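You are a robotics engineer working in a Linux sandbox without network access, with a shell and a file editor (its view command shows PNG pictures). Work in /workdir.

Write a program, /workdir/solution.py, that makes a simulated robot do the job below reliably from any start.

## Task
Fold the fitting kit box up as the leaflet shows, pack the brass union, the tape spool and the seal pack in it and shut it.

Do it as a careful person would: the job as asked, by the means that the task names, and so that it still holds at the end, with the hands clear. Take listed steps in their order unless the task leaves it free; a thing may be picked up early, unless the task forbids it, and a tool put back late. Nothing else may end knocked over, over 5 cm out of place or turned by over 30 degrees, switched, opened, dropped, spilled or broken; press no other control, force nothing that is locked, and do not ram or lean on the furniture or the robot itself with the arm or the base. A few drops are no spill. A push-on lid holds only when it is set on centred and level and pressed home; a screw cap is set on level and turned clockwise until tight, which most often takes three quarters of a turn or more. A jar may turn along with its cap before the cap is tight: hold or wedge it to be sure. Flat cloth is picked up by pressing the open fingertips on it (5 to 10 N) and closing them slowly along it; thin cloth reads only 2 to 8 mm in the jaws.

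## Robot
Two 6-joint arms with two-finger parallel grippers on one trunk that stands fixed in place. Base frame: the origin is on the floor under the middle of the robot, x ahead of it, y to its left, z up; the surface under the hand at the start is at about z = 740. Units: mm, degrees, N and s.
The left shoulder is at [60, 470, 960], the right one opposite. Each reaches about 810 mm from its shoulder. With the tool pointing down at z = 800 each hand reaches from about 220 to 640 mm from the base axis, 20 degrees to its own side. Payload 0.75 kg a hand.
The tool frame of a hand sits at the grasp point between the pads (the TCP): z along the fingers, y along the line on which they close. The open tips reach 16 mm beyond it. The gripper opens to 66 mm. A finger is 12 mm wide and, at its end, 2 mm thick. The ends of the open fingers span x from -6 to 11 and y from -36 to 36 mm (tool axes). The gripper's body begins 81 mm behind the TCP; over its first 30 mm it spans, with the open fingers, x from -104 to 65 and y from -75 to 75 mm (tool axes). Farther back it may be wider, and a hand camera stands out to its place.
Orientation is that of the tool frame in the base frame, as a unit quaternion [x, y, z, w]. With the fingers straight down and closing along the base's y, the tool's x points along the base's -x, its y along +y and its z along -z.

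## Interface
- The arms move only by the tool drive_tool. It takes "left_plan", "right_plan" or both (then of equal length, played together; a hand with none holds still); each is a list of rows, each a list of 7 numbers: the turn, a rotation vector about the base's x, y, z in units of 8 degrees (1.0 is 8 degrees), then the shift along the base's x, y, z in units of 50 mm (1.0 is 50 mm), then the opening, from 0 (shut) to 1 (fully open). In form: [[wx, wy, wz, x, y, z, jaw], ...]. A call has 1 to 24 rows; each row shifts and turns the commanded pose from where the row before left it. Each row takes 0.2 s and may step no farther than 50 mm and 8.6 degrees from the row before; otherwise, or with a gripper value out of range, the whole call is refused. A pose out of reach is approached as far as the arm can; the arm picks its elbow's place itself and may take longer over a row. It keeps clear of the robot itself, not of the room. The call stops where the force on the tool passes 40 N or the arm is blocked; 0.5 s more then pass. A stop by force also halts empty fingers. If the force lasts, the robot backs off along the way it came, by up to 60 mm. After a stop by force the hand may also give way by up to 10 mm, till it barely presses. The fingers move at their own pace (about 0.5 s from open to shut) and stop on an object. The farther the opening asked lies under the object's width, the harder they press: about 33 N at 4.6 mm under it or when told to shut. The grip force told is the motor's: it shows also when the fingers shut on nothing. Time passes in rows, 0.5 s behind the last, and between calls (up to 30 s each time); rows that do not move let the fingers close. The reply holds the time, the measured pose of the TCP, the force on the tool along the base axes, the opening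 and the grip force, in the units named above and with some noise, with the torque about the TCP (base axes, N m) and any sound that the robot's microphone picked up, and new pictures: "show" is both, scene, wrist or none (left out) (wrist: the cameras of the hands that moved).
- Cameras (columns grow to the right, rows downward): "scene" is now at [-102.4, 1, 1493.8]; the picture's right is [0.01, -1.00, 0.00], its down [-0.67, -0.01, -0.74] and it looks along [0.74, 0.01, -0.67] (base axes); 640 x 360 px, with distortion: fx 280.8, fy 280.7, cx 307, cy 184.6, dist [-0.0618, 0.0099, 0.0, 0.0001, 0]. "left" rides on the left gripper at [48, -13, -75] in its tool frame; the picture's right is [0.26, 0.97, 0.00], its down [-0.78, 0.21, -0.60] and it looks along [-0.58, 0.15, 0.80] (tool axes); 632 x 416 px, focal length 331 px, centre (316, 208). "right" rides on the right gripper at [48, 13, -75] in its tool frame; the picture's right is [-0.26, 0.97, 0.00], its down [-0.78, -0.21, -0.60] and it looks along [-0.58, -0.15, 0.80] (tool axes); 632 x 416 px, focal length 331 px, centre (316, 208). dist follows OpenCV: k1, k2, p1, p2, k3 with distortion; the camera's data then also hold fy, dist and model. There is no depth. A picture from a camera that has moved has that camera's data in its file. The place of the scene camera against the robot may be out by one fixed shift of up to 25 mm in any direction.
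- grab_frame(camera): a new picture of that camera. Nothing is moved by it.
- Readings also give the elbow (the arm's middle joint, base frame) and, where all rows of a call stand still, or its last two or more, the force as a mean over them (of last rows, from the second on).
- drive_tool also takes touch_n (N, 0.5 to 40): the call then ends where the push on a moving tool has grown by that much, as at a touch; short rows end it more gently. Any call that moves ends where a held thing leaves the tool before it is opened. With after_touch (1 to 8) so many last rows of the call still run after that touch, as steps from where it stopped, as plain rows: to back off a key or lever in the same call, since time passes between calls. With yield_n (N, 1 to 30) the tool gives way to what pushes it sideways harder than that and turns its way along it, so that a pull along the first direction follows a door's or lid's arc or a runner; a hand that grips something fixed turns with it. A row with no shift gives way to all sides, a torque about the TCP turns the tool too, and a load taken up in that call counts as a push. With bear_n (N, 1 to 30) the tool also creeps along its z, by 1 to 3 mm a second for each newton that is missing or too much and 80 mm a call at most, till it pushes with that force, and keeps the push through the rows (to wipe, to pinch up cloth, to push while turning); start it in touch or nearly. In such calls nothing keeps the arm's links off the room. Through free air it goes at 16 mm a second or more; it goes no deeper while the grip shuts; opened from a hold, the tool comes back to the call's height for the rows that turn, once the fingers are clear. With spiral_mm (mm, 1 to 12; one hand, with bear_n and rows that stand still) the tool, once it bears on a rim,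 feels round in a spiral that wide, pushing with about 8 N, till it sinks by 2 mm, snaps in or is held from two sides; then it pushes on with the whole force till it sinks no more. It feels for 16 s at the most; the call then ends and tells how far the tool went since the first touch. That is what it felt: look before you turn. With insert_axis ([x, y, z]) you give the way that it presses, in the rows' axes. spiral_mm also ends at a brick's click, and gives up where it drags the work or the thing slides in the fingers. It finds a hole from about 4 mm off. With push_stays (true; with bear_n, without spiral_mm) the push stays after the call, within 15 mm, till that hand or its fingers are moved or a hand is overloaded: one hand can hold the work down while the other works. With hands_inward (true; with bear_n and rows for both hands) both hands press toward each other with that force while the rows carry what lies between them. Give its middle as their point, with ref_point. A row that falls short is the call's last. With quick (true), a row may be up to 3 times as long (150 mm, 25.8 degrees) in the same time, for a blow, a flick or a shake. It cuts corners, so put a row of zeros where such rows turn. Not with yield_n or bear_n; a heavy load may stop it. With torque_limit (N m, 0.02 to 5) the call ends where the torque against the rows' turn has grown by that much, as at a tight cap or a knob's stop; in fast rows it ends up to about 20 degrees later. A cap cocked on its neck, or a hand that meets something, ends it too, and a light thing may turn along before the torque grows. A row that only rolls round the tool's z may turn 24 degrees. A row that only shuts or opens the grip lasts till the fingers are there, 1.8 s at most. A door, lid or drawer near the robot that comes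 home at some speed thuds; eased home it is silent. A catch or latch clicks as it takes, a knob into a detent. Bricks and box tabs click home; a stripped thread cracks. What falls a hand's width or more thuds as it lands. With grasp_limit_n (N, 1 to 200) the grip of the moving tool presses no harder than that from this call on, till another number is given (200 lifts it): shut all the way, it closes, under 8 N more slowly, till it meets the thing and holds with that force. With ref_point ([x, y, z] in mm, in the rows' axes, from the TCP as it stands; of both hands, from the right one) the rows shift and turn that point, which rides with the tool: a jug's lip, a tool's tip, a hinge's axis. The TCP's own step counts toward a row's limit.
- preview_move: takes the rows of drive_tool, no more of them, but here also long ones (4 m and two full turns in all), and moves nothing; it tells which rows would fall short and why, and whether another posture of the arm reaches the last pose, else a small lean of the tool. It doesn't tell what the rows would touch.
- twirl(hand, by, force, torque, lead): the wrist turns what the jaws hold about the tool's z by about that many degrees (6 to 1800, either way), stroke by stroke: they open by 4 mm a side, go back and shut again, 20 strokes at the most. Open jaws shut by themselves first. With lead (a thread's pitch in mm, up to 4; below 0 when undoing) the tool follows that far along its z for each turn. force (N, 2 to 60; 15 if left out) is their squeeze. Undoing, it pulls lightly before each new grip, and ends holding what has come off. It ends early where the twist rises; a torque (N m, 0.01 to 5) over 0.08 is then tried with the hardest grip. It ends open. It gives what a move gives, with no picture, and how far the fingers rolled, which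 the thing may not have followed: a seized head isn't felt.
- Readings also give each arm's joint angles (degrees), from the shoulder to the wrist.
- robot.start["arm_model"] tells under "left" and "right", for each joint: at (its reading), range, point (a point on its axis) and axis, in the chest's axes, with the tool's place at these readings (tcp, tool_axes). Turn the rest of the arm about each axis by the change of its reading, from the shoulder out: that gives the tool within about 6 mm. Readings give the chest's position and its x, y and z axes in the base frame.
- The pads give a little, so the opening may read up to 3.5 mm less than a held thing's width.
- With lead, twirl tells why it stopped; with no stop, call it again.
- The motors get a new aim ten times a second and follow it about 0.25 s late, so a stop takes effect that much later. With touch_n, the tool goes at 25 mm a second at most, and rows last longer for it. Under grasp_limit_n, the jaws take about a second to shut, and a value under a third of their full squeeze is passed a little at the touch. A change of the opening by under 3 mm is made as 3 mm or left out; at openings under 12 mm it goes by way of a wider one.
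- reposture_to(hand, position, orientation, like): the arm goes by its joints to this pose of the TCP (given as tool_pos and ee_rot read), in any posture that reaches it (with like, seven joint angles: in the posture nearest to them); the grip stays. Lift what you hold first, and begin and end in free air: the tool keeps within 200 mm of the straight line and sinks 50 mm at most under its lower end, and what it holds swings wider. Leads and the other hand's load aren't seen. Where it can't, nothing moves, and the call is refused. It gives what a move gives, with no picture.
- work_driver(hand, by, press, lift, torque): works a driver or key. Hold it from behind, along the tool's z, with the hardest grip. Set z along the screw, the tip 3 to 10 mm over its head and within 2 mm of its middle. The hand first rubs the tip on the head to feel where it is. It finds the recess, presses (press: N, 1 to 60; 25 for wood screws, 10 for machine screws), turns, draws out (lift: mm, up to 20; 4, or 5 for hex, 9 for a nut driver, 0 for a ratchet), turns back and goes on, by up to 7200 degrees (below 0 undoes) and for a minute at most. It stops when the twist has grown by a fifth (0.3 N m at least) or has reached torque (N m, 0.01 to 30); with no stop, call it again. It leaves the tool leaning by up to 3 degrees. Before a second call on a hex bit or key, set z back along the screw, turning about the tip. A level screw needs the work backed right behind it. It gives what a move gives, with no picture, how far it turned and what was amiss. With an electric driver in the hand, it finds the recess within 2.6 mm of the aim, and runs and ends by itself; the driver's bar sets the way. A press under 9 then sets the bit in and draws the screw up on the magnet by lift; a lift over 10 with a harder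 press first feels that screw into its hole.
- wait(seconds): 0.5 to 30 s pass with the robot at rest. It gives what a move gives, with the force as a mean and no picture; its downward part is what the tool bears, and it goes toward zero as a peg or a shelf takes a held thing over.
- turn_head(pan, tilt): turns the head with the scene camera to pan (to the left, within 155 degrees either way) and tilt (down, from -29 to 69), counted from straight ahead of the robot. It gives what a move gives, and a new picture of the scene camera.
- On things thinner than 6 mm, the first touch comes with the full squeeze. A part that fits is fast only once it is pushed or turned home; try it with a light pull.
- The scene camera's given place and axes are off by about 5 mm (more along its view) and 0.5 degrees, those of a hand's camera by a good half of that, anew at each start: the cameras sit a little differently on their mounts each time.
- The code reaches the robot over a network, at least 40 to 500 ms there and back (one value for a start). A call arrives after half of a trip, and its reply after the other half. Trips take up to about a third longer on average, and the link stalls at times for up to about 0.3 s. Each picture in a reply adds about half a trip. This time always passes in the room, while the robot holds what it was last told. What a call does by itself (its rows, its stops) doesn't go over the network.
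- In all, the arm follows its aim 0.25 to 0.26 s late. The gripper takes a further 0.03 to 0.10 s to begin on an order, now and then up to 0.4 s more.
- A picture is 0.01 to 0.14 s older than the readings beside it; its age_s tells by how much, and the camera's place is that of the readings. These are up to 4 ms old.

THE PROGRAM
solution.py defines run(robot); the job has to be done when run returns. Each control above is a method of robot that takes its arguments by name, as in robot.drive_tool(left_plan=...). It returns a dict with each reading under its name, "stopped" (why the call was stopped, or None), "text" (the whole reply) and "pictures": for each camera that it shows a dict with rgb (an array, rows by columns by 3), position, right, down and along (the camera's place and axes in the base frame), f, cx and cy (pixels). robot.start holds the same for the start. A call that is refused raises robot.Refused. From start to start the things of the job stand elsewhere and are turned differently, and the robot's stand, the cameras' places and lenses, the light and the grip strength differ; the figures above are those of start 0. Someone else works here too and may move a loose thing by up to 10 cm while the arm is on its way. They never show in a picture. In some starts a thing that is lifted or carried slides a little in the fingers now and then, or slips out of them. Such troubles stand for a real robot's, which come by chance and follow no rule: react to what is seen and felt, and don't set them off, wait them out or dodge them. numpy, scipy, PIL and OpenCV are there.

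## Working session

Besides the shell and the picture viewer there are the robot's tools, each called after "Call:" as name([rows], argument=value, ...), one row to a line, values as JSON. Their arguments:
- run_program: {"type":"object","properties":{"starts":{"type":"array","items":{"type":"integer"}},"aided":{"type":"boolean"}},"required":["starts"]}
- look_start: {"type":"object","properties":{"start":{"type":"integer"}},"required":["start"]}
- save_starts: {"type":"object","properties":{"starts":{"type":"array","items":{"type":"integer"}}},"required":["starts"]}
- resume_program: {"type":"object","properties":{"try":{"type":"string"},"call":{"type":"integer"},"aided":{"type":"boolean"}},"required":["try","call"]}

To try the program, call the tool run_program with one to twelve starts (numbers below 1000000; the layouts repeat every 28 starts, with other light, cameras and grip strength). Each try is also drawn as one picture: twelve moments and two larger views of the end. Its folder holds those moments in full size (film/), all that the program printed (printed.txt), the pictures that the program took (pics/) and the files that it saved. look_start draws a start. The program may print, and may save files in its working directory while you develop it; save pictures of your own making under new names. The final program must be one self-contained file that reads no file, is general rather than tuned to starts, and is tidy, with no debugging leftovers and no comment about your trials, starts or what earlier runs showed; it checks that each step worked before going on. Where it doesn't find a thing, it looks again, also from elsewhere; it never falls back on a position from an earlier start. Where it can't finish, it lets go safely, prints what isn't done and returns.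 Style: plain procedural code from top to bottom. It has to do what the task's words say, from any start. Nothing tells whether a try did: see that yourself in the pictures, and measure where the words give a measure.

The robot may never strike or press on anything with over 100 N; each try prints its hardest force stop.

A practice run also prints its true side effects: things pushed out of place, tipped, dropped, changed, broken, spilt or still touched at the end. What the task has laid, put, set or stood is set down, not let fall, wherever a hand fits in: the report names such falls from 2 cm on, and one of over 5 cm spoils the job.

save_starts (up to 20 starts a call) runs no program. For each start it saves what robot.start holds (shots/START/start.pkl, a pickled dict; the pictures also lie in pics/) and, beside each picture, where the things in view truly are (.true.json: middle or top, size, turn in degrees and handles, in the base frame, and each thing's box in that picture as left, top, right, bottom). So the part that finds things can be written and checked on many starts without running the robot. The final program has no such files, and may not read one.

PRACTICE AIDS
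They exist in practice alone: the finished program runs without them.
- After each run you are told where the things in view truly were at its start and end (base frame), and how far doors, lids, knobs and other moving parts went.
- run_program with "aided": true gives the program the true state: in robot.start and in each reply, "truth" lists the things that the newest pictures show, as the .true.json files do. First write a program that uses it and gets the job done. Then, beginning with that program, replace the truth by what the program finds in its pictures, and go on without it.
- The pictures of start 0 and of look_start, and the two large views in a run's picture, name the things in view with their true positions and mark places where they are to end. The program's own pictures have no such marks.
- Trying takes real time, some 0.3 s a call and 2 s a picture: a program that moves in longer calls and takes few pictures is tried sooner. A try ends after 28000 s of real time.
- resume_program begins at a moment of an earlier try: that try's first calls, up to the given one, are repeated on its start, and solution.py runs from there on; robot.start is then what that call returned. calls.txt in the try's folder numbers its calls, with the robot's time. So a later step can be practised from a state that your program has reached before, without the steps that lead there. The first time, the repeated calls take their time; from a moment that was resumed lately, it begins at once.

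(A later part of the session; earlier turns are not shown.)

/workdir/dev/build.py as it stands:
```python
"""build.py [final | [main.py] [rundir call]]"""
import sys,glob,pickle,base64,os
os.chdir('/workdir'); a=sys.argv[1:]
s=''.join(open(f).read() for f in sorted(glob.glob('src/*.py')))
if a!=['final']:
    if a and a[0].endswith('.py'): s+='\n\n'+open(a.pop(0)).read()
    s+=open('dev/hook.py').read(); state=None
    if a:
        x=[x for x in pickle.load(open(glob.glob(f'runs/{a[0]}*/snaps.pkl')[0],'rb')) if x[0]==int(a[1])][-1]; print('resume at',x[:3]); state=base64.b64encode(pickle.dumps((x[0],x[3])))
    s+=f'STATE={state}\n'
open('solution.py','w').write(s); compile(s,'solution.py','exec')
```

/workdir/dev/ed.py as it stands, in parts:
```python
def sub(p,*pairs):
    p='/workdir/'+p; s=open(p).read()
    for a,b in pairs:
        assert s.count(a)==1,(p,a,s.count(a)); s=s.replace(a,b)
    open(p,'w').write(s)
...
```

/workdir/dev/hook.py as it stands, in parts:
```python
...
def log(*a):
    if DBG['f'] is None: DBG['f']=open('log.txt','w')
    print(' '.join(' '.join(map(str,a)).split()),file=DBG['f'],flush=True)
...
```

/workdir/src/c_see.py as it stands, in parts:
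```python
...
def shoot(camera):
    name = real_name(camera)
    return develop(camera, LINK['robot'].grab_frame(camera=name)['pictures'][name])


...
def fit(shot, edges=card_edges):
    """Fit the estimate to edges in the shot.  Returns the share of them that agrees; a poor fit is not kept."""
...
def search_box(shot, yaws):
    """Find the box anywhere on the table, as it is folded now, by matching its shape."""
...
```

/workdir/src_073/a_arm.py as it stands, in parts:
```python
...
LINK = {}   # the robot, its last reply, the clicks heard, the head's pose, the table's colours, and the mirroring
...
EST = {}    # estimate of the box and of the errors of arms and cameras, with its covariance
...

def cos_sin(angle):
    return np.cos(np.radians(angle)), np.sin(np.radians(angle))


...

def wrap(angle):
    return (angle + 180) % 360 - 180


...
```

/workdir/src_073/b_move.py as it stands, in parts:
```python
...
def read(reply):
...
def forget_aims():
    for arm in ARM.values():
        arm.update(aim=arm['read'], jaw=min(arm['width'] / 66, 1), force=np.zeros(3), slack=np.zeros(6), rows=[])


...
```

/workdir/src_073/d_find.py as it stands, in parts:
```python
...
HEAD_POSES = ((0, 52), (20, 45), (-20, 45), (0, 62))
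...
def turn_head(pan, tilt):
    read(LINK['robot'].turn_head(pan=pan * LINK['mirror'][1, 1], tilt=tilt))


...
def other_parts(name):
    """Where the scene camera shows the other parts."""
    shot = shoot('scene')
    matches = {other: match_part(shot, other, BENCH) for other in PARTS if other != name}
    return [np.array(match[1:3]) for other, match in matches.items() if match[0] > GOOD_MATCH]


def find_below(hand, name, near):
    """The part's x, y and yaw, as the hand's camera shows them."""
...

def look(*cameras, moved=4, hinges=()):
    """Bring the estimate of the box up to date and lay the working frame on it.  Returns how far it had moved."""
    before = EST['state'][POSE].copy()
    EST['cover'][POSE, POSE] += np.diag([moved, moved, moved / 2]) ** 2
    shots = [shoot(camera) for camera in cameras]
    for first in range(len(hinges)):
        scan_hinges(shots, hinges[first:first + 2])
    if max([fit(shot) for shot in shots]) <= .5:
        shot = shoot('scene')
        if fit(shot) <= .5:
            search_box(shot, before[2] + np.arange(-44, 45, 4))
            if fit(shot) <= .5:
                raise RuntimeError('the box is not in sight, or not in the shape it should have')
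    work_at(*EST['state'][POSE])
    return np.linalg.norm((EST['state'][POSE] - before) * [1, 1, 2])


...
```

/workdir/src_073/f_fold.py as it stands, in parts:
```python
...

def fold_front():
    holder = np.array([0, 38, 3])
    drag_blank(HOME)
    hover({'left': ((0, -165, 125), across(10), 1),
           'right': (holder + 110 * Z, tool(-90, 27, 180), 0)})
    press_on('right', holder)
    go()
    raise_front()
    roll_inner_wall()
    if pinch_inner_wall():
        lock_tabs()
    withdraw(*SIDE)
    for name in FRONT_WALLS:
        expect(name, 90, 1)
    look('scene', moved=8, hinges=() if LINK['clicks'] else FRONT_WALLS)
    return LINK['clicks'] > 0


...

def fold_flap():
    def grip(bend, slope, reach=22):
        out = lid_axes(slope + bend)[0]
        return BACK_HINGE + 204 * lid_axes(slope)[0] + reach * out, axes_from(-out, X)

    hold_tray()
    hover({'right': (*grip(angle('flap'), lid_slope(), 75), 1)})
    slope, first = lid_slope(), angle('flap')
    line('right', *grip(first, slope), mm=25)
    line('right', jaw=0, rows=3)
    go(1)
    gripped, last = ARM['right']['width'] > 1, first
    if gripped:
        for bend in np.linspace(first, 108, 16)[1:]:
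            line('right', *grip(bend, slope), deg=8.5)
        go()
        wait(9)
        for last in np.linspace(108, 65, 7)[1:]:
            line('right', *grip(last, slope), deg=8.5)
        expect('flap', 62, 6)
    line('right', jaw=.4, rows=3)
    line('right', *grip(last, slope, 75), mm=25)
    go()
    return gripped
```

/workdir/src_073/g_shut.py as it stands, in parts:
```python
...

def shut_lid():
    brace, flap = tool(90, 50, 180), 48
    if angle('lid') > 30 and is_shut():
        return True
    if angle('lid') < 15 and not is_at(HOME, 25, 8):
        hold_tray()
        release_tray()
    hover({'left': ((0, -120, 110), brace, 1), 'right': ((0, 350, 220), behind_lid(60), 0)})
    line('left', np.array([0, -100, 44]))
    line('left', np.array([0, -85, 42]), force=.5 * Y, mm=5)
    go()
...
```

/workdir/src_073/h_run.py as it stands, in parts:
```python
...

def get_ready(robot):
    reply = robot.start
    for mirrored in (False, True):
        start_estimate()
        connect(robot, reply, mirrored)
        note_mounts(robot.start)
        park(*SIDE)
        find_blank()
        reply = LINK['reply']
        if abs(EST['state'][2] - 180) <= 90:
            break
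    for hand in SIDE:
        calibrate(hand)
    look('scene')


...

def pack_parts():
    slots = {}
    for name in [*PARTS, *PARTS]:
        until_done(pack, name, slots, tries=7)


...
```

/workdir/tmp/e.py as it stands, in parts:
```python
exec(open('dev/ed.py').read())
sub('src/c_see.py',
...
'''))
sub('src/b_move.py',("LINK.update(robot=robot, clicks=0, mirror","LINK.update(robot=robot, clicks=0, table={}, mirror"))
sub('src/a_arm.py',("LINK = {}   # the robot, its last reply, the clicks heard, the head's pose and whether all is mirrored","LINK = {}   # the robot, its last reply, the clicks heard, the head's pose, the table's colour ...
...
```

```bash
cd /workdir && head -30 runs/056_start14/log.txt | cut -c1-200; cat runs/056_start14/calls.txt | sed -n 8,16p | cut -c1-150;  sed -n '/#52/,/#60/p' runs/058_start7/log.txt | cut -c1-170
```

```text
== get_ready(<<run_path>.Spy object at 0x7f20197492b0>,) call 0
#1 4s park:324 l[300 498 260] e[0 -2 0] g66 r[300 -500 260] e[0 0 0] g66 brass[643 214 752 0] tape [505 273 749 0] seal [468 -439 751 0]
#3 fit scene 0.80 at 434 4 157 err [-16. 7.1 -0.2]
#4 fit scene 0.81 at 434 4 157 err [-15.8 6.9 -0.1]
-> None
== tape spool [490. 279. 0.]
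#6 12s pick:769 l[489 279 63] e[-1 0 -2] g66
#8 13s pick:778 l[500 274 34] e[-1 -2 -1] g66
#9 15s pick:781 l[500 277 3] e[-2 -1 -3] g66
#10 17s pick:783 l[500 278 3] e[-2 0 -3] g50
#11 18s pick:786 l[498 279 17] e[-4 1 -5] g49 tape [502 274 750 1]
STOP stopped in row 11 (left hand): the held thing left the tool; the commanded pose is now the
#13 23s main:1467 l[398 61 74] e[-2 1 -1] g0 tape [461 183 752 0]
#14 26s main:1468 l[502 278 41] e[0 0 -2] g0
#15 28s let_go:805 l[501 278 40] e[-1 1 -3] g66
#16 32s park:324 l[300 500 259] e[0 0 -1] g66
== tape spool [448. 189. 0.]
#18 36s pick:769 l[447 188 62] e[-1 -1 -3] g66
#20 38s pick:778 l[458 186 32] e[-2 -2 -3] g66
#21 39s pick:781 l[461 187 5] e[-2 -2 -2] g66
#22 41s pick:783 l[463 187 4] e[1 -3 -2] g50
#23 43s pick:786 l[460 189 19] e[-2 -1 -4] g50 tape [459 186 766 1]
#24 46s main:1467 l[399 60 73] e[-1 0 -2] g50 tape [397 55 820 2]
#25 48s main:1468 l[462 190 42] e[0 0 -2] g50 tape [462 187 789 0]
#26 51s put_down:794 l[461 191 5] e[-1 1 0] g50 tape [460 187 752 0]
#27 52s put_down:797 l[463 193 4] e[0 3 -0] g61
#28 54s put_down:799 l[463 193 72] e[1 3 -3] g61
#29 55s let_go:805 l[464 192 74] e[2 2 -1] g66
#30 59s park:324 l[300 499 260] e[0 -1 -0] g66
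== seal pack [ 451. -432. 216.]
8 13.3 s drive_tool
9 14.7 s drive_tool
10 17.1 s drive_tool
11 18.3 s drive_tool
12 21.6 s drive_tool
13 23.2 s drive_tool
14 26.4 s drive_tool
15 27.8 s drive_tool
16 31.8 s drive_tool
#52 fit scene 0.99 at 365 136 186 err [-2.1 1.4 0.2]
== fold_side(('side', 1), array([385., 5., 184.])) call 52
== drag_blank(array([385., 5., 184.]),) call 52
#53 105s hover:905 l[3 -116 89] e[3 -1 -4] g0 r[2 215 91] e[2 0 -2] g0 box[-2 2 -0]
#54 fit scene 0.90 at 365 136 186 err [-2.1 1.4 0.2]
#55 108s drag_blank:941 l[3 -115 2] e[3 0 -1] g0 r[1 213 2] e[1 -2 -1] g0 box[-2 2 -0]
STOP stopped in row 8 (left hand): the force on the tool passed its limit at 40 N (the readings
#56 111s drag_blank:954 l[6 -203 3] e[3 -88 -0] g0 r[4 132 4] e[3 -81 1] g0 box[-0 -88 1] top=1
EXC drag_blank RuntimeError('stopped in row 8 (left hand): the force on the tool passed its limit at 40 N (the readings are from after the stop); the commanded pose is no
EXC fold_side RuntimeError('stopped in row 8 (left hand): the force on the tool passed its limit at 40 N (the readings are from after the stop); the commanded pose is now
#57 113s let_go:857 l[7 -203 3] e[1 0 -0] g12 r[4 131 4] e[0 -1 0] g12 box[-0 -88 1]
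#58 115s let_go:860 l[9 -209 118] e[3 -6 -2] g12 r[6 131 115] e[2 0 -5] g12 box[-0 -88 1]
#59 119s park:331 l[53 -505 261] e[3 -5 1] g66 r[122 497 259] e[2 -1 -1] g66 box[-0 -88 1]
#60 fit scene 0.99 at 376 94 185 err [-2.5 1.3 -0.3]
```

```bash
cd /workdir && python3 - <<'EOF'
exec(open('dev/ed.py').read())
sub('src/d_find.py',
("""def look(*cameras, moved=4, hinges=()):
""","""def search_again():
    \"\"\"Look for the box where it was and all over the table, also with the head turned.\"\"\"
    state, cover = EST['state'], EST['cover']
    for pose in (LINK['head'], *HEAD_POSES):
        turn_head(*pose)
        shot = shoot('scene')
        for anywhere in (False, True):
            EST.update(state=state.copy(), cover=cover.copy())
            if anywhere:
                search_box(shot, state[2] + np.arange(-44, 45, 4))
            if fit(shot) > .55:
                LINK['head'] = pose
                return
    EST.update(state=state, cover=cover)
    turn_head(*LINK['head'])
    raise RuntimeError('the box is not in sight, or not in the shape it should have')


def look(*cameras, moved=4, hinges=()):
"""),
("""        shot = shoot('scene')
        if fit(shot) <= .5:
            search_box(shot, before[2] + np.arange(-44, 45, 4))
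            if fit(shot) <= .5:
                raise RuntimeError('the box is not in sight, or not in the shape it should have')
""","""        search_again()
"""))
sub('src/b_move.py',("jaw=min(arm['width'] / 66, 1), force","jaw=np.clip(arm['width'] / 66, 0, 1), force"))
EOF
grep -n "head" src/*.py | grep -v heading | cut -c1-150; grep -n "jaw=" src/*.py | cut -c1-170
```

```text
src/a_arm.py:22:LINK = {}   # the robot, its last reply, the clicks heard, the head's pose, the table's colours, and the mirroring
src/d_find.py:53:def turn_head(pan, tilt):
src/d_find.py:54:    read(LINK['robot'].turn_head(pan=pan * LINK['mirror'][1, 1], tilt=tilt))
src/d_find.py:60:        turn_head(*pose)
src/d_find.py:69:            LINK['head'] = pose
src/d_find.py:81:        turn_head(*pose)
src/d_find.py:83:        turn_head(*LINK['head'])
src/d_find.py:128:    """Look for the box where it was and all over the table, also with the head turned."""
src/d_find.py:130:    for pose in (LINK['head'], *HEAD_POSES):
src/d_find.py:131:        turn_head(*pose)
src/d_find.py:138:                LINK['head'] = pose
src/d_find.py:141:    turn_head(*LINK['head'])
src/b_move.py:41:        arm.update(aim=arm['read'], jaw=np.clip(arm['width'] / 66, 0, 1), force=np.zeros(3), slack=np.zeros(6), rows=[])
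src/b_move.py:112:    arm.update(aim=q, jaw=jaw, force=force)
src/b_move.py:117:def line(hand, place=None, axes=None, jaw=None, force=None, tip=None, mm=30, deg=6, rows=1, grip=None):
src/e_parts.py:66:    line(hand, jaw=0, rows=5)
src/e_parts.py:85:        line(hand, jaw=min((ARM[hand]['width'] + 10) / 66, 1), force=0 * Z)
src/e_parts.py:102:            line(hand, jaw=min((arm['width'] + 14) / 66, 1))
src/f_fold.py:160:    line(hand, jaw=0, rows=3)
src/f_fold.py:171:    line(hand, jaw=.35, force=0 * Z, rows=3)
src/f_fold.py:196:    line('left', np.array([0, -215, 60]), across(35), jaw=0, tip=INNER_FINGER)
src/f_fold.py:202:    push('left', None, 2.5 * Y, jaw=.85, rows=7)
src/f_fold.py:219:             jaw=(y + 83) / cos_sin(tilt)[0] / 66, mm=6)
src/f_fold.py:228:        push('left', (0, -84, 14), 0 * Z, jaw=min(ARM['left']['width'] + 8, 34) / 66, axes=across(0), rows=3)
src/f_fold.py:230:        push('left', None, 0 * Z, jaw=max(ARM['left']['width'] - 8, 8) / 66, grip=0, rows=3)
src/f_fold.py:238:    push('left', (0, -90, 14), 0 * Z, jaw=.4, axes=across(0), rows=5)
src/f_fold.py:247:    line('left', jaw=0, rows=5)
src/f_fold.py:256:    line('left', jaw=.6, rows=3)
src/f_fold.py:315:        line('left', jaw=.45)
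src/f_fold.py:317:        line('left', jaw=0, rows=3)
src/f_fold.py:337:    line('left', jaw=.45, rows=3)
src/f_fold.py:369:    line('right', np.array([0, 360, 200]), tool(-90, 55, 90), jaw=1)
src/f_fold.py:396:    line('right', jaw=0, rows=3)
src/f_fold.py:407:    line('right', jaw=.4, rows=3)
src/f_fold.py:438:    line('right', *pinch(85, slope, 163, 8)[:2], jaw=1)
src/f_fold.py:454:    line('right', jaw=0, rows=3)
src/f_fold.py:465:    line('right', jaw=.4, rows=3)
src/g_shut.py:64:    line('right', place, behind_lid(min(tilt, 80)), jaw=1, force=lean @ (force * inward - brace * Y),
src/g_shut.py:87:        line('right', np.array([0, 175, 102]), behind_lid(80), jaw=1)
```

```bash
cd /workdir && ls tmp/*main* tmp/m*.py 2>/dev/null | head -3; tail -22 dev/hook.py; cat > tmp/m20.py <<'EOF'
def run(robot):
    get_ready(robot)
    EST['state'][:3] += [60, -70, 20]
    log('moved', look('scene'), LINK['head'])
    EST['state'][2] += 90
    try:
        look('scene')
    except RuntimeError as error:
        log('raised', error, EST['state'][:3], LINK['head'])
    EST['state'][2] -= 90
    log('moved', look('scene'), LINK['head'])
EOF
python3 dev/build.py tmp/m20.py
```

```text
tmp/m1.py
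tmp/m2.py
tmp/mt.py
            log(f"== {n}{a} call {DBG['calls']}"); DBG['depth']+=1
            try: r=f(*a,**k); log('   ->',r); return r
            except Exception as e: log('EXC',n,repr(e)); raise
            finally: DBG['depth']-=1
        return g
    for n in TRACE:
        if n in G: G[n]=traced(n,G[n])
KEEP=('ARM','FRAME','EST','FOUND')
TRACE='get_ready move_aside drag_blank fold_side fold_ear fold_front raise_back fold_wing crease_wing fold_flap pack shut_lid'.split()
run0=globals().get('run')
def run(robot):
    wrap_all(); robot=Spy(robot)
    try:
        if STATE:
            DBG['calls'],blob=pickle.loads(base64.b64decode(STATE)); g,mirror,DBG['ang']=pickle.loads(blob)
            for q,v in g.items(): globals()[q].update(v)
            LINK.update(robot=robot,**{'table':{},**mirror}); read(robot.start)
        (globals().get('main') or run0)(robot)
    except Exception: log(traceback.format_exc()); print(traceback.format_exc()[-400:])
    finally:
        log('END',DBG['calls'],'calls',{short(k):round(v) for k,v in DBG['ang'].items()},'joint errors',EST['state'][17:29])
        pickle.dump(DBG['snaps'],open('snaps.pkl','wb')); pickle.dump(DBG['shots'],open('shots.pkl','wb'))
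```

Call:
run_program(starts=[2052], aided=true)

```text
start 2052: the program ran to its end; ended at 88 s after 40 calls; force stops 0; side effects: none; picture: runs/074_start2052/film.png
truly, at the start (base frame, mm): fitting kit box middle [484.0, 187.0, 741.0], turned -172.0 degrees; brass union middle [583.0, 369.0, 752.0], turned -75.0 degrees; fitting kit box inside top [484.0, 185.0, 743.0], turned -172.0 degrees; tape spool middle [448.0, 462.0, 749.0], turned 77.0 degrees; seal pack middle [502.0, -245.0, 751.0], turned 122.0 degrees; fitting kit box right front ear middle [363.0, 279.0, 741.0], turned to -0.0 degrees (shut 90.0, open 0.0); fitting kit box inner wall middle [461.0, 350.0, 741.0], turned to -0.0 degrees (shut 90.0, open 0.0); fitting kit box wall top middle [465.0, 322.0, 741.0], turned to -0.0 degrees (shut 90.0, open 0.0); fitting kit box front wall middle [469.0, 293.0, 741.0], turned to -0.0 degrees (shut 90.0, open 0.0); fitting kit box right back ear middle [392.0, 66.0, 741.0], turned to 0.0 degrees (shut 90.0, open 0.0); fitting kit box right lid wing middle [417.0, -37.0, 741.0], turned to 0.0 degrees (shut 90.0, open 0.0); fitting kit box right side middle [378.0, 172.0, 741.0], turned to -0.0 degrees (shut 90.0, open 0.0); fitting kit box back wall middle [499.0, 81.0, 741.0], turned to -0.0 degrees (shut 90.0, open 0.0); fitting kit box left front ear middle [575.0, 308.0, 741.0], turned to -0.0 degrees (shut 90.0, open 0.0); fitting kit box lid middle [512.0, -21.0, 741.0], turned to 0.0 degrees (shut 90.0, open 0.0); fitting kit box lid flap middle [526.0, -117.0, 741.0], turned to 0.0 degrees (shut 90.0, open 0.0)
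truly, at the end (base frame, mm): fitting kit box middle [484.0, 187.0, 741.0], turned -172.0 degrees; brass union middle [583.0, 369.0, 752.0], turned -75.0 degrees; fitting kit box inside top [484.0, 185.0, 743.0], turned -172.0 degrees; tape spool middle [448.0, 462.0, 749.0], turned 77.0 degrees; seal pack middle [502.0, -245.0, 751.0], turned 122.0 degrees; fitting kit box inner wall middle [461.0, 350.0, 741.0], turned to -0.0 degrees (shut 90.0, open 0.0); fitting kit box right front ear middle [363.0, 279.0, 741.0], turned to -0.0 degrees (shut 90.0, open 0.0); fitting kit box wall top middle [465.0, 322.0, 741.0], turned to -0.0 degrees (shut 90.0, open 0.0); fitting kit box front wall middle [469.0, 293.0, 741.0], turned to -0.0 degrees (shut 90.0, open 0.0); fitting kit box left front ear middle [575.0, 308.0, 741.0], turned to -0.0 degrees (shut 90.0, open 0.0); fitting kit box right side middle [378.0, 172.0, 741.0], turned to -0.0 degrees (shut 90.0, open 0.0)
truly, parts that move: fitting kit box right front ear turns from 90 (shut) to 0 (open) degrees: -0 at the start, -0 to -0 on the way, -0 at the end; fitting kit box inner wall turns from 90 (shut) to 0 (open) degrees: -0 at the start, -0 to -0 on the way, -0 at the end; fitting kit box wall top turns from 90 (shut) to 0 (open) degrees: -0 at the start, -0 to -0 on the way, -0 at the end; fitting kit box front wall turns from 90 (shut) to 0 (open) degrees: -0 at the start, -0 to -0 on the way, -0 at the end; fitting kit box right back ear turns from 90 (shut) to 0 (open) degrees: 0 at the start, 0 to 0 on the way, 0 at the end; fitting kit box right lid wing turns from 90 (shut) to 0 (open) degrees: 0 at the start, 0 to 0 on the way, 0 at the end; fitting kit box right side turns from 90 (shut) to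 0 (open) degrees: -0 at the start, -0 to -0 on the way, -0 at the end; fitting kit box back wall turns from 90 (shut) to 0 (open) degrees: -0 at the start, -0 to -0 on the way, -0 at the end
```

```bash
cd /workdir && cut -c1-140 runs/074_start2052/log.txt
```

```text
== get_ready(<<run_path>.Spy object at 0x7f3926951400>,) call 0
#1 5s park:355 l[301 498 261] e[1 -2 1] g66 r[300 -499 259] e[0 1 -1] g66 brass[583 369 752 0] tape [448 462 749 0] seal [502 -245 751 0]
#3 fit scene 0.97 at 464 188 188 err [-19.8 1. 0.1]
#3 fit scene 0.47 at 480 57 370 err [ -3.9 -130.1 -177.8]
#4 13s calibrate:826 l[343 342 149] e[-2 1 -4] g66
fingers 1.00
#5 fit left 0.96 at 478 183 188 err [-6.3 -4.4 -0.1]
#6 18s calibrate:826 l[325 182 154] e[0 1 -2] g66
#7 fit left 0.41 at 478 183 188 err [-6.3 -4.4 -0.1]
#8 24s calibrate:826 l[478 381 118] e[0 0 1] g66
#9 fit left 0.15 at 478 183 188 err [-6.3 -4.4 -0.1]
#10 28s calibrate:826 l[471 245 180] e[0 0 0] g66
#11 fit left 0.56 at 478 183 187 err [-5.9 -4.4 -0.3]
#12 34s park:355 l[301 498 263] e[1 -2 3] g66
#13 37s calibrate:826 r[345 -205 152] e[-1 -2 -1] g66
fingers 1.00
#14 fit right 0.99 at 482 185 188 err [-1.5 -1.9 -0. ]
#15 42s calibrate:826 r[324 -43 155] e[-1 0 -1] g66
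#16 fit right 1.00 at 482 185 188 err [-1.5 -2.2 -0. ]
#18 50s calibrate:826 r[478 -243 117] e[-1 -1 -0] g66
#19 fit right 0.93 at 483 185 188 err [-1.1 -1.8 0. ]
#21 60s calibrate:826 r[471 -106 178] e[0 0 -1] g66
#22 fit right 0.99 at 483 185 188 err [-0.8 -1.7 0.1]
#23 66s park:355 r[300 -499 262] e[0 1 2] g66
#24 fit scene 0.97 at 483 185 188 err [-1. -1.9 0. ]
-> None
#25 fit scene 0.03 at 543 115 208 err [ 59. -71.9 20. ]
#27 fit scene 0.03 at 543 115 208 err [ 59. -71.9 20. ]
#27 fit scene 0.96 at 483 185 188 err [-1. -1.7 0. ]
moved 100.64220072218232 (0, 52)
#28 fit scene 0.14 at 483 185 278 err [-1. -1.7 90. ]
#30 fit scene 0.14 at 483 185 278 err [-1. -1.7 90. ]
#30 fit scene 0.04 at 384 207 234 err [-99.9 19.9 46. ]
#32 fit scene 0.15 at 483 185 278 err [-1. -1.7 90. ]
#32 fit scene 0.05 at 384 207 234 err [-99.9 19.9 46. ]
#34 fit scene 0.13 at 483 185 278 err [-1. -1.7 90. ]
#34 fit scene 0.03 at 390 198 234 err [-93.9 10.9 46. ]
#36 fit scene 0.15 at 483 185 278 err [-1. -1.7 90. ]
#36 fit scene 0.05 at 387 204 234 err [-96.9 16.9 46. ]
#38 fit scene 0.16 at 483 185 278 err [-1. -1.7 90. ]
#38 fit scene 0.05 at 387 201 234 err [-96.9 13.9 46. ]
raised the box is not in sight, or not in the shape it should have [482.9 185.4 277.8] (0, 52)
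#40 fit scene 0.98 at 483 185 188 err [-1.2 -1.6 0. ]
moved 0.185421797854932 (0, 52)
END 40 calls {} joint errors [-0.4 0. 0.2 1.4 -0.5 0.5 -0. -0.2 -0.1 0.3 -1.2 -1.3]
```

```bash
cd /workdir && python3 dev/build.py final && wc solution.py && python3 - <<'EOF'
import ast,re,collections,builtins
src=open('solution.py').read(); tree=ast.parse(src)
names=collections.Counter(n.id for n in ast.walk(tree) if isinstance(n,ast.Name) and isinstance(n.ctx,ast.Load))
top=[n.name for n in tree.body if isinstance(n,ast.FunctionDef)]+[t.id for n in tree.body if isinstance(n,ast.Assign) for x in n.targets for t in ast.walk(x) if isinstance(t,ast.Name)]+[a.asname or a.name for n in tree.body if isinstance(n,(ast.Import,ast.ImportFrom)) for a in n.names]
print('unused top:',[t for t in top if not names[t]]); print('dups',[t for t,c in collections.Counter(top).items() if c>1])
for f in tree.body:
    if isinstance(f,ast.FunctionDef):
        st={n.id for n in ast.walk(f) if isinstance(n,ast.Name) and isinstance(n.ctx,ast.Store)}|{a.arg for n in ast.walk(f) if isinstance(n,ast.arguments) for a in n.args+[x for x in (n.vararg,n.kwarg) if x]}|{n.name for n in ast.walk(f) if isinstance(n,(ast.FunctionDef,ast.ExceptHandler)) and n is not f and n.name}
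        ld={n.id for n in ast.walk(f) if isinstance(n,ast.Name) and isinstance(n.ctx,ast.Load)}
        if st-ld-{'_'}: print(f.name,'unused',st-ld-{'_'})
        if ld-st-set(top)-set(dir(builtins)): print(f.name,'UNDEFINED',ld-st-set(top)-set(dir(builtins)))
        if st&set(top): print(f.name,'shadows',st&set(top))
print('max line',max(map(len,src.split('\n'))))
EOF
grep -n -i -E "truth|open\(|pickle|debug|trial|print\(|start [0-9]|earlier" solution.py; grep -n "#" solution.py | cut -c1-170; grep -n "def hand_for" -A8 solution.py | head -3; grep -n "^def holds\|^def wait\|^def expect" solution.py
```

```text
 1684  9257 69461 solution.py
unused top: ['run']
dups []
cos_sin shadows {'angle'}
rx shadows {'angle'}
ry shadows {'angle'}
rz shadows {'angle'}
wrap shadows {'angle'}
withdraw UNDEFINED {'height'}
look UNDEFINED {'moved', 'hinges'}
until_done UNDEFINED {'hinges', 'tries'}
max line 125
1680:        print('The box is folded, packed and shut.')
1682:        print(f'Stopped, because {error}.  Not done: {"; ".join(what for what, _ in stages)}.')
22:LINK = {}   # the robot, its last reply, the clicks heard, the head's pose, the table's colours, and the mirroring
23:ARM = {}    # for each hand: readings, present aim and rows not yet sent
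24:FRAME = {}  # the frame on the table in which moves are given
25:EST = {}    # estimate of the box and of the errors of arms and cameras, with its covariance
28:# ---------------------------------------------------------------- geometry of the arms
32:JOINT_FRICTION = np.array([.17, .68, .45, .12, .15, .28])  # lag behind the command, degrees
33:JOINT_SAG = np.array([0, .15, .16, .75, .3, 0])            # degrees for each N m of weight
34:JOINT_STIFFNESS = np.array([78, 220, 230, 52, 88, 20.0])   # N m for each radian
134:# ---------------------------------------------------------------- moving
136:PAD_END = (3.5, 0, 16)  # between the ends of the fingers, in tool axes; y counts for the full opening
314:            # Card that slips on in the jaws ends the call and lets both hands go slack: take up the rows again.
363:# ---------------------------------------------------------------- the box as panels on hinges
412:# The state holds the box's x, y and yaw, its hinge angles, and the errors of joints, stands and cameras.
416:STAND = {'left': slice(29, 35), 'right': slice(35, 41)}  # shift and turn, as for the cameras' mounts
418:JITTER = slice(59, 66)  # errors of a single picture: shift, turn, and how far its blur widens the card
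452:# ---------------------------------------------------------------- pictures
462:# An open finger in tool axes: a hull round it, and its straight edges (from, to, outward, number of points).
537:    ceiling = 255 / table.max()  # overexposed white stays white, and overexposed card keeps only a little warmth
542:    area = (shot['f'] / np.linalg.norm(eye - [*EST['state'][:2], TABLE])) ** 2  # pixels for each square mm at the box
660:# ---------------------------------------------------------------- finding the box and the parts
662:# For each part: the height of its pattern, half its length, its width between the jaws.
664:COLOUR_WEIGHT = dict(brass=1, white=.75, blue=.25)  # bright light washes the blue out
672:    yellow = green - blue - .55 * np.maximum(red - green, .3)  # tells brass from card in the shade
695:    if name == 'seal pack':  # it has a yaw, and the colours of the spool
834:# ---------------------------------------------------------------- handling the parts
836:HOME = np.array([385.0, 5, 184])  # where both hands reach all of the box
978:# ---------------------------------------------------------------- folding
980:PRESS = 14  # with which one hand holds the box down
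1446:# ---------------------------------------------------------------- packing and shutting
1448:SLOTS = np.array([(30, -28), (-32, -28), (30, 36), (-32, 36)])  # clear of the wings and the flap
1597:# ---------------------------------------------------------------- the job
848:def hand_for(place):
849-    return 'left' if place[1] > 0 or in_tray(place) else 'right'
850-
323:def wait(seconds):
769:def expect(name, value, spread=4):
872:def holds(hand):
```

```bash
cd /workdir && python3 - <<'EOF'
exec(open('dev/ed.py').read())
s=open('src/a_arm.py').read()
for a,b in (("def cos_sin(angle):\n    return np.cos(np.radians(angle)), np.sin(np.radians(angle))","def cos_sin(degrees):\n    return np.cos(np.radians(degrees)), np.sin(np.radians(degrees))"),
            ("(angle):\n    c, s = cos_sin(angle)","(degrees):\n    c, s = cos_sin(degrees)"),("def wrap(angle):\n    return (angle + 180)","def wrap(degrees):\n    return (degrees + 180)")):
    assert a in s; s=s.replace(a,b)
open('src/a_arm.py','w').write(s)
sub('src/f_fold.py',
("def fold_front():\n","def fold_front():\n    \"\"\"Fold the front wall up and over the ears.  Returns whether its tabs were heard to click.\"\"\"\n"),
("def fold_flap():\n","def fold_flap():\n    \"\"\"Grip the flap at the lid's end and bend it over.\"\"\"\n"))
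sub('src/g_shut.py',
("def shut_lid():\n","def shut_lid():\n    \"\"\"The right hand lowers the lid while the left one tucks the flap in behind the front wall.\"\"\"\n"))
sub('src/h_run.py',
("def get_ready(robot):\n","def get_ready(robot):\n    \"\"\"Find the blank, settle which hand works at which end of it, and learn the errors of both arms.\"\"\"\n"),
("def pack_parts():\n","def pack_parts():\n    \"\"\"The second round checks that no part has been pushed out of its place by a later one.\"\"\"\n"))
sub('src/d_find.py',
("def expect(name, value, spread=4):\n","def expect(name, value, spread=4):\n    \"\"\"Note the angle at which a hinge should be now; the next look corrects it.\"\"\"\n"))
EOF
python3 dev/build.py && timeout 300 python3 dev/dry.py "D['quiet']=True; D['fast']=True; exec(open('tmp/d1.py').read()); whole_job(HOME)" | tail -4; python3 dev/build.py final; rm -rf src_075; cp -r src src_075; md5sum solution.py; tail -45 solution.py
```

```text
fold_flap ()
   -> True 23s
shut_lid ()
   -> True 42s
e51232cb6db55d7c9baf12429fa9d03d  solution.py
    for e in (-1, 1):
        for m in (1, -1):
            until_done(fold_ear, ('ear', m, e), hinges=[('ear', m, e)])


def fold_front_wall():
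    LINK['clicks'] = 0
    until_done(fold_front, hinges=FRONT_WALLS, tries=6)


def fold_lid():
    until_done(raise_back, hinges=['back'])
    for m in (1, -1):
        until_done(fold_wing, ('wing', m), hinges=['back', ('wing', m)])
        until_done(crease_wing, ('wing', m), hinges=['back'])
    until_done(fold_flap, hinges=['back', 'flap'])
    release_tray()


def pack_parts():
    """The second round checks that no part has been pushed out of its place by a later one."""
    slots = {}
    for name in [*PARTS, *PARTS]:
        until_done(pack, name, slots, tries=7)


def shut_box():
    until_done(shut_lid, hinges=['back', 'lid'], tries=3)


def run(robot):
    stages = [('clearing room for the blank', clear_the_way), ('folding the sides up', fold_sides),
              ('folding the ears in', fold_ears), ('folding and locking the front wall', fold_front_wall),
              ('folding the back wall, the wings and the flap', fold_lid), ('packing the parts', pack_parts),
              ('shutting the lid', shut_box)]
    try:
        get_ready(robot)
        while stages:
            stages[0][1]()
            stages.pop(0)
        print('The box is folded, packed and shut.')
    except (RuntimeError, robot.Refused) as error:
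        print(f'Stopped, because {error}.  Not done: {"; ".join(what for what, _ in stages)}.')
        with contextlib.suppress(RuntimeError, robot.Refused):
            let_go()
```

Call:
run_program(starts=[3000,3001,3002,3003,3004,3005,3006,3007,3008,3009,3010,3011])

```text
start 3000: the program ran to its end; ended at 825 s after 371 calls; force stops 0; side effects: none; picture: runs/075_start3000/film.png
truly, at the start (base frame, mm): fitting kit box middle [398.0, 68.0, 741.0], turned -176.0 degrees; brass union middle [304.0, 326.0, 752.0], turned -125.0 degrees; fitting kit box inside top [398.0, 66.0, 743.0], turned -176.0 degrees; tape spool middle [521.0, 303.0, 749.0], turned -133.0 degrees; seal pack middle [315.0, -339.0, 751.0], turned 154.0 degrees; fitting kit box right back ear middle [299.0, -46.0, 741.0], turned to 0.0 degrees (shut 90.0, open 0.0); fitting kit box right lid wing middle [316.0, -151.0, 741.0], turned to 0.0 degrees (shut 90.0, open 0.0); fitting kit box right side middle [291.0, 60.0, 741.0], turned to -0.0 degrees (shut 90.0, open 0.0); fitting kit box back wall middle [406.0, -39.0, 741.0], turned to -0.0 degrees (shut 90.0, open 0.0); fitting kit box lid middle [413.0, -141.0, 741.0], turned to 0.0 degrees (shut 90.0, open 0.0); fitting kit box right front ear middle [284.0, 168.0, 741.0], turned to -0.0 degrees (shut 90.0, open 0.0); fitting kit box lid flap middle [419.0, -238.0, 741.0], turned to 0.0 degrees (shut 90.0, open 0.0); fitting kit box left back ear middle [512.0, -31.0, 741.0], turned to 0.0 degrees (shut 90.0, open 0.0); fitting kit box left lid wing middle [509.0, -137.0, 741.0], turned to 0.0 degrees (shut 90.0, open 0.0); fitting kit box front wall middle [391.0, 175.0, 741.0], turned to -0.0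 degrees (shut 90.0, open 0.0); fitting kit box wall top middle [389.0, 204.0, 741.0], turned to -0.0 degrees (shut 90.0, open 0.0)
truly, at the end (base frame, mm): fitting kit box middle [387.0, 15.0, 741.0], turned -177.0 degrees; brass union middle [355.0, 46.0, 755.0], turned 178.0 degrees; fitting kit box inside top [387.0, 13.0, 743.0], turned -177.0 degrees; tape spool middle [416.0, 45.0, 752.0], turned 156.0 degrees; seal pack middle [360.0, -19.0, 754.0], turned -89.0 degrees; fitting kit box wall top middle [383.0, 93.0, 793.0], turned to 89.2 degrees (shut 90.0, open 0.0); fitting kit box front wall middle [383.0, 97.0, 767.0], turned to 89.4 degrees (shut 90.0, open 0.0); fitting kit box inner wall middle [384.0, 89.0, 767.0], turned to 90.0 degrees (shut 90.0, open 0.0); fitting kit box back wall middle [391.0, -68.0, 767.0], turned to 87.7 degrees (shut 90.0, open 0.0); fitting kit box lid middle [387.0, 8.0, 789.0], turned to 94.7 degrees (shut 90.0, open 0.0); fitting kit box right side middle [306.0, 11.0, 767.0], turned to 90.1 degrees (shut 90.0, open 0.0); fitting kit box left side middle [468.0, 18.0, 767.0], turned to 89.7 degrees (shut 90.0, open 0.0); box leaflet middle [754.0, -130.0, 873.0], turned -100.0 degrees
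truly, parts that move: fitting kit box right back ear turns from 90 (shut) to 0 (open) degrees: 0 at the start, -55.5 to 154.1 on the way, 89.5 at the end; fitting kit box right lid wing turns from 90 (shut) to 0 (open) degrees: 0 at the start, 0 to 156.8 on the way, 91.8 at the end; fitting kit box right side turns from 90 (shut) to 0 (open) degrees: -0 at the start, -0 to 153.9 on the way, 90.1 at the end; fitting kit box back wall turns from 90 (shut) to 0 (open) degrees: -0 at the start, -2.7 to 90.5 on the way, 87.7 at the end; fitting kit box lid turns from 90 (shut) to 0 (open) degrees: 0 at the start, -4.3 to 94.7 on the way, 94.7 at the end; fitting kit box right front ear turns from 90 (shut) to 0 (open) degrees: -0 at the start, -55.6 to 153.8 on the way, 89.6 at the end; fitting kit box lid flap turns from 90 (shut) to 0 (open) degrees: 0 at the start, -10.1 to 127.3 on the way, 85.1 at the end; fitting kit box left back ear turns from 90 (shut) to 0 (open) degrees: 0 at the start, -55.4 to 152.2 on the way, 89.5 at the end
The box is folded, packed and shut.

start 3001: the program ran to its end; ended at 789 s after 352 calls; force stops 0; side effects: none; picture: runs/075_start3001/film.png
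truly, at the start (base frame, mm): fitting kit box middle [487.0, 70.0, 741.0], turned 150.0 degrees; brass union middle [534.0, 308.0, 752.0], turned 15.0 degrees; fitting kit box inside top [486.0, 68.0, 743.0], turned 150.0 degrees; tape spool middle [367.0, 380.0, 749.0], turned 166.0 degrees; seal pack middle [542.0, -339.0, 751.0], turned 37.0 degrees; fitting kit box right lid wing middle [296.0, -65.0, 741.0], turned to 0.0 degrees (shut 90.0, open 0.0); fitting kit box lid middle [382.0, -111.0, 741.0], turned to 0.0 degrees (shut 90.0, open 0.0); fitting kit box right front ear middle [448.0, 216.0, 741.0], turned to -0.0 degrees (shut 90.0, open 0.0); fitting kit box back wall middle [433.0, -23.0, 741.0], turned to -0.0 degrees (shut 90.0, open 0.0); fitting kit box right back ear middle [341.0, 31.0, 741.0], turned to 0.0 degrees (shut 90.0, open 0.0); fitting kit box lid flap middle [333.0, -195.0, 741.0], turned to 0.0 degrees (shut 90.0, open 0.0); fitting kit box left lid wing middle [463.0, -163.0, 741.0], turned to 0.0 degrees (shut 90.0, open 0.0); fitting kit box right side middle [394.0, 123.0, 741.0], turned to -0.0 degrees (shut 90.0, open 0.0); fitting kit box wall top middle [555.0, 187.0, 741.0], turned to -0.0 degrees (shut 90.0, open 0.0); fitting kit box front wall middle [541.0, 162.0, 741.0], turned to -0.0 degrees (shut 90.0, open 0.0); fitting kit box inner wall middle [570.0, 212.0, 741.0], turned to -0.0 degrees (shut 90.0, open 0.0)
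truly, at the end (base frame, mm): fitting kit box middle [387.0, 15.0, 741.0], turned -177.0 degrees; brass union middle [353.0, 45.0, 755.0], turned -52.0 degrees; fitting kit box inside top [387.0, 13.0, 743.0], turned -177.0 degrees; tape spool middle [415.0, 46.0, 752.0], turned 90.0 degrees; seal pack middle [358.0, -24.0, 754.0], turned 93.0 degrees; fitting kit box wall top middle [383.0, 93.0, 793.0], turned to 88.5 degrees (shut 90.0, open 0.0); fitting kit box front wall middle [382.0, 97.0, 767.0], turned to 89.4 degrees (shut 90.0, open 0.0); fitting kit box inner wall middle [383.0, 90.0, 768.0], turned to 90.7 degrees (shut 90.0, open 0.0); fitting kit box back wall middle [392.0, -67.0, 767.0], turned to 87.7 degrees (shut 90.0, open 0.0); fitting kit box right back ear middle [339.0, -66.0, 767.0], turned to 89.5 degrees (shut 90.0, open 0.0); fitting kit box lid middle [388.0, 8.0, 789.0], turned to 94.6 degrees (shut 90.0, open 0.0); fitting kit box right side middle [306.0, 10.0, 767.0], turned to 89.7 degrees (shut 90.0, open 0.0); fitting kit box right lid wing middle [311.0, 6.0, 770.0], turned to 92.2 degrees (shut 90.0, open 0.0); fitting kit box left side middle [469.0, 20.0, 767.0], turned to 89.7 degrees (shut 90.0, open 0.0)
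truly, parts that move: fitting kit box right lid wing turns from 90 (shut) to 0 (open) degrees: 0 at the start, 0 to 155.7 on the way, 92.2 at the end; fitting kit box lid turns from 90 (shut) to 0 (open) degrees: 0 at the start, -2.2 to 94.6 on the way, 94.6 at the end; fitting kit box right front ear turns from 90 (shut) to 0 (open) degrees: -0 at the start, -39 to 154 on the way, 89.6 at the end; fitting kit box back wall turns from 90 (shut) to 0 (open) degrees: -0 at the start, -2.6 to 90.5 on the way, 87.7 at the end; fitting kit box right back ear turns from 90 (shut) to 0 (open) degrees: 0 at the start, -38.9 to 154.2 on the way, 89.5 at the end; fitting kit box lid flap turns from 90 (shut) to 0 (open) degrees: 0 at the start, -9.7 to 126 on the way, 85.2 at the end; fitting kit box left lid wing turns from 90 (shut) to 0 (open) degrees: 0 at the start, 0 to 151.9 on the way, 88.4 at the end; fitting kit box right side turns from 90 (shut) to 0 (open) degrees: -0 at the start, -0 to 149.5 on the way, 89.7 at the end
The box is folded, packed and shut.

start 3002: the program ran to its end; ended at 874 s after 388 calls; force stops 0; side effects: none; picture: runs/075_start3002/film.png
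truly, at the start (base frame, mm): fitting kit box middle [352.0, 32.0, 741.0], turned -25.0 degrees; brass union middle [537.0, 477.0, 752.0], turned -135.0 degrees; fitting kit box inside top [352.0, 33.0, 743.0], turned -25.0 degrees; tape spool middle [256.0, 415.0, 749.0], turned 82.0 degrees; seal pack middle [468.0, -232.0, 751.0], turned 146.0 degrees; fitting kit box front wall middle [306.0, -65.0, 741.0], turned to -0.0 degrees (shut 90.0, open 0.0); fitting kit box lid flap middle [482.0, 310.0, 741.0], turned to 0.0 degrees (shut 90.0, open 0.0); fitting kit box left lid wing middle [354.0, 265.0, 741.0], turned to 0.0 degrees (shut 90.0, open 0.0); fitting kit box wall top middle [294.0, -91.0, 741.0], turned to -0.0 degrees (shut 90.0, open 0.0); fitting kit box right front ear middle [403.0, -111.0, 741.0], turned to -0.0 degrees (shut 90.0, open 0.0); fitting kit box lid middle [440.0, 221.0, 741.0], turned to 0.0 degrees (shut 90.0, open 0.0); fitting kit box inner wall middle [282.0, -117.0, 741.0], turned to 0.0 degrees (shut 90.0, open 0.0); fitting kit box right side middle [449.0, -14.0, 741.0], turned to -0.0 degrees (shut 90.0, open 0.0); fitting kit box left front ear middle [209.0, -20.0, 741.0], turned to -0.0 degrees (shut 90.0, open 0.0); fitting kit box left side middle [255.0, 77.0, 741.0], turned to -0.0 degrees (shut 90.0, open 0.0); fitting kit box right lid wing middle [529.0, 183.0, 741.0], turned to 0.0 degrees (shut 90.0, open 0.0)
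truly, at the end (base frame, mm): fitting kit box middle [389.0, -4.0, 741.0], turned -3.0 degrees; brass union middle [360.0, 37.0, 755.0], turned 132.0 degrees; fitting kit box inside top [389.0, -2.0, 743.0], turned -3.0 degrees; tape spool middle [420.0, 31.0, 752.0], turned 6.0 degrees; seal pack middle [356.0, -34.0, 754.0], turned -92.0 degrees; fitting kit box lid flap middle [401.0, 243.0, 878.0], turned to 62.0 degrees (shut 90.0, open 0.0); fitting kit box left lid wing middle [323.0, 178.0, 832.0], turned to 96.3 degrees (shut 90.0, open 0.0); fitting kit box lid middle [398.0, 183.0, 814.0], turned to -0.6 degrees (shut 90.0, open 0.0); fitting kit box right lid wing middle [475.0, 170.0, 832.0], turned to 90.6 degrees (shut 90.0, open 0.0)
truly, parts that move: fitting kit box front wall turns from 90 (shut) to 0 (open) degrees: -0 at the start, -0.1 to 90.5 on the way, 89.4 at the end; fitting kit box lid flap turns from 90 (shut) to 0 (open) degrees: 0 at the start, -10 to 106 on the way, 62 at the end; fitting kit box left lid wing turns from 90 (shut) to 0 (open) degrees: 0 at the start, 0 to 162.4 on the way, 96.3 at the end; fitting kit box wall top turns from 90 (shut) to 0 (open) degrees: -0 at the start, -0 to 96 on the way, 89.7 at the end; fitting kit box right front ear turns from 90 (shut) to 0 (open) degrees: -0 at the start, -57.1 to 153.8 on the way, 89.6 at the end; fitting kit box lid turns from 90 (shut) to 0 (open) degrees: 0 at the start, -1.4 to 11.2 on the way, -0.6 at the end; fitting kit box inner wall turns from 90 (shut) to 0 (open) degrees: 0 at the start, 0 to 110.1 on the way, 89.5 at the end; fitting kit box right side turns from 90 (shut) to 0 (open) degrees: -0 at the start, -0 to 154.7 on the way, 89.1 at the end
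Stopped, because the seal pack is not where it was seen.  Not done: packing the parts; shutting the lid.

start 3003: the program ran to its end; ended at 737 s after 332 calls; force stops 0; side effects: none; picture: runs/075_start3003/film.png
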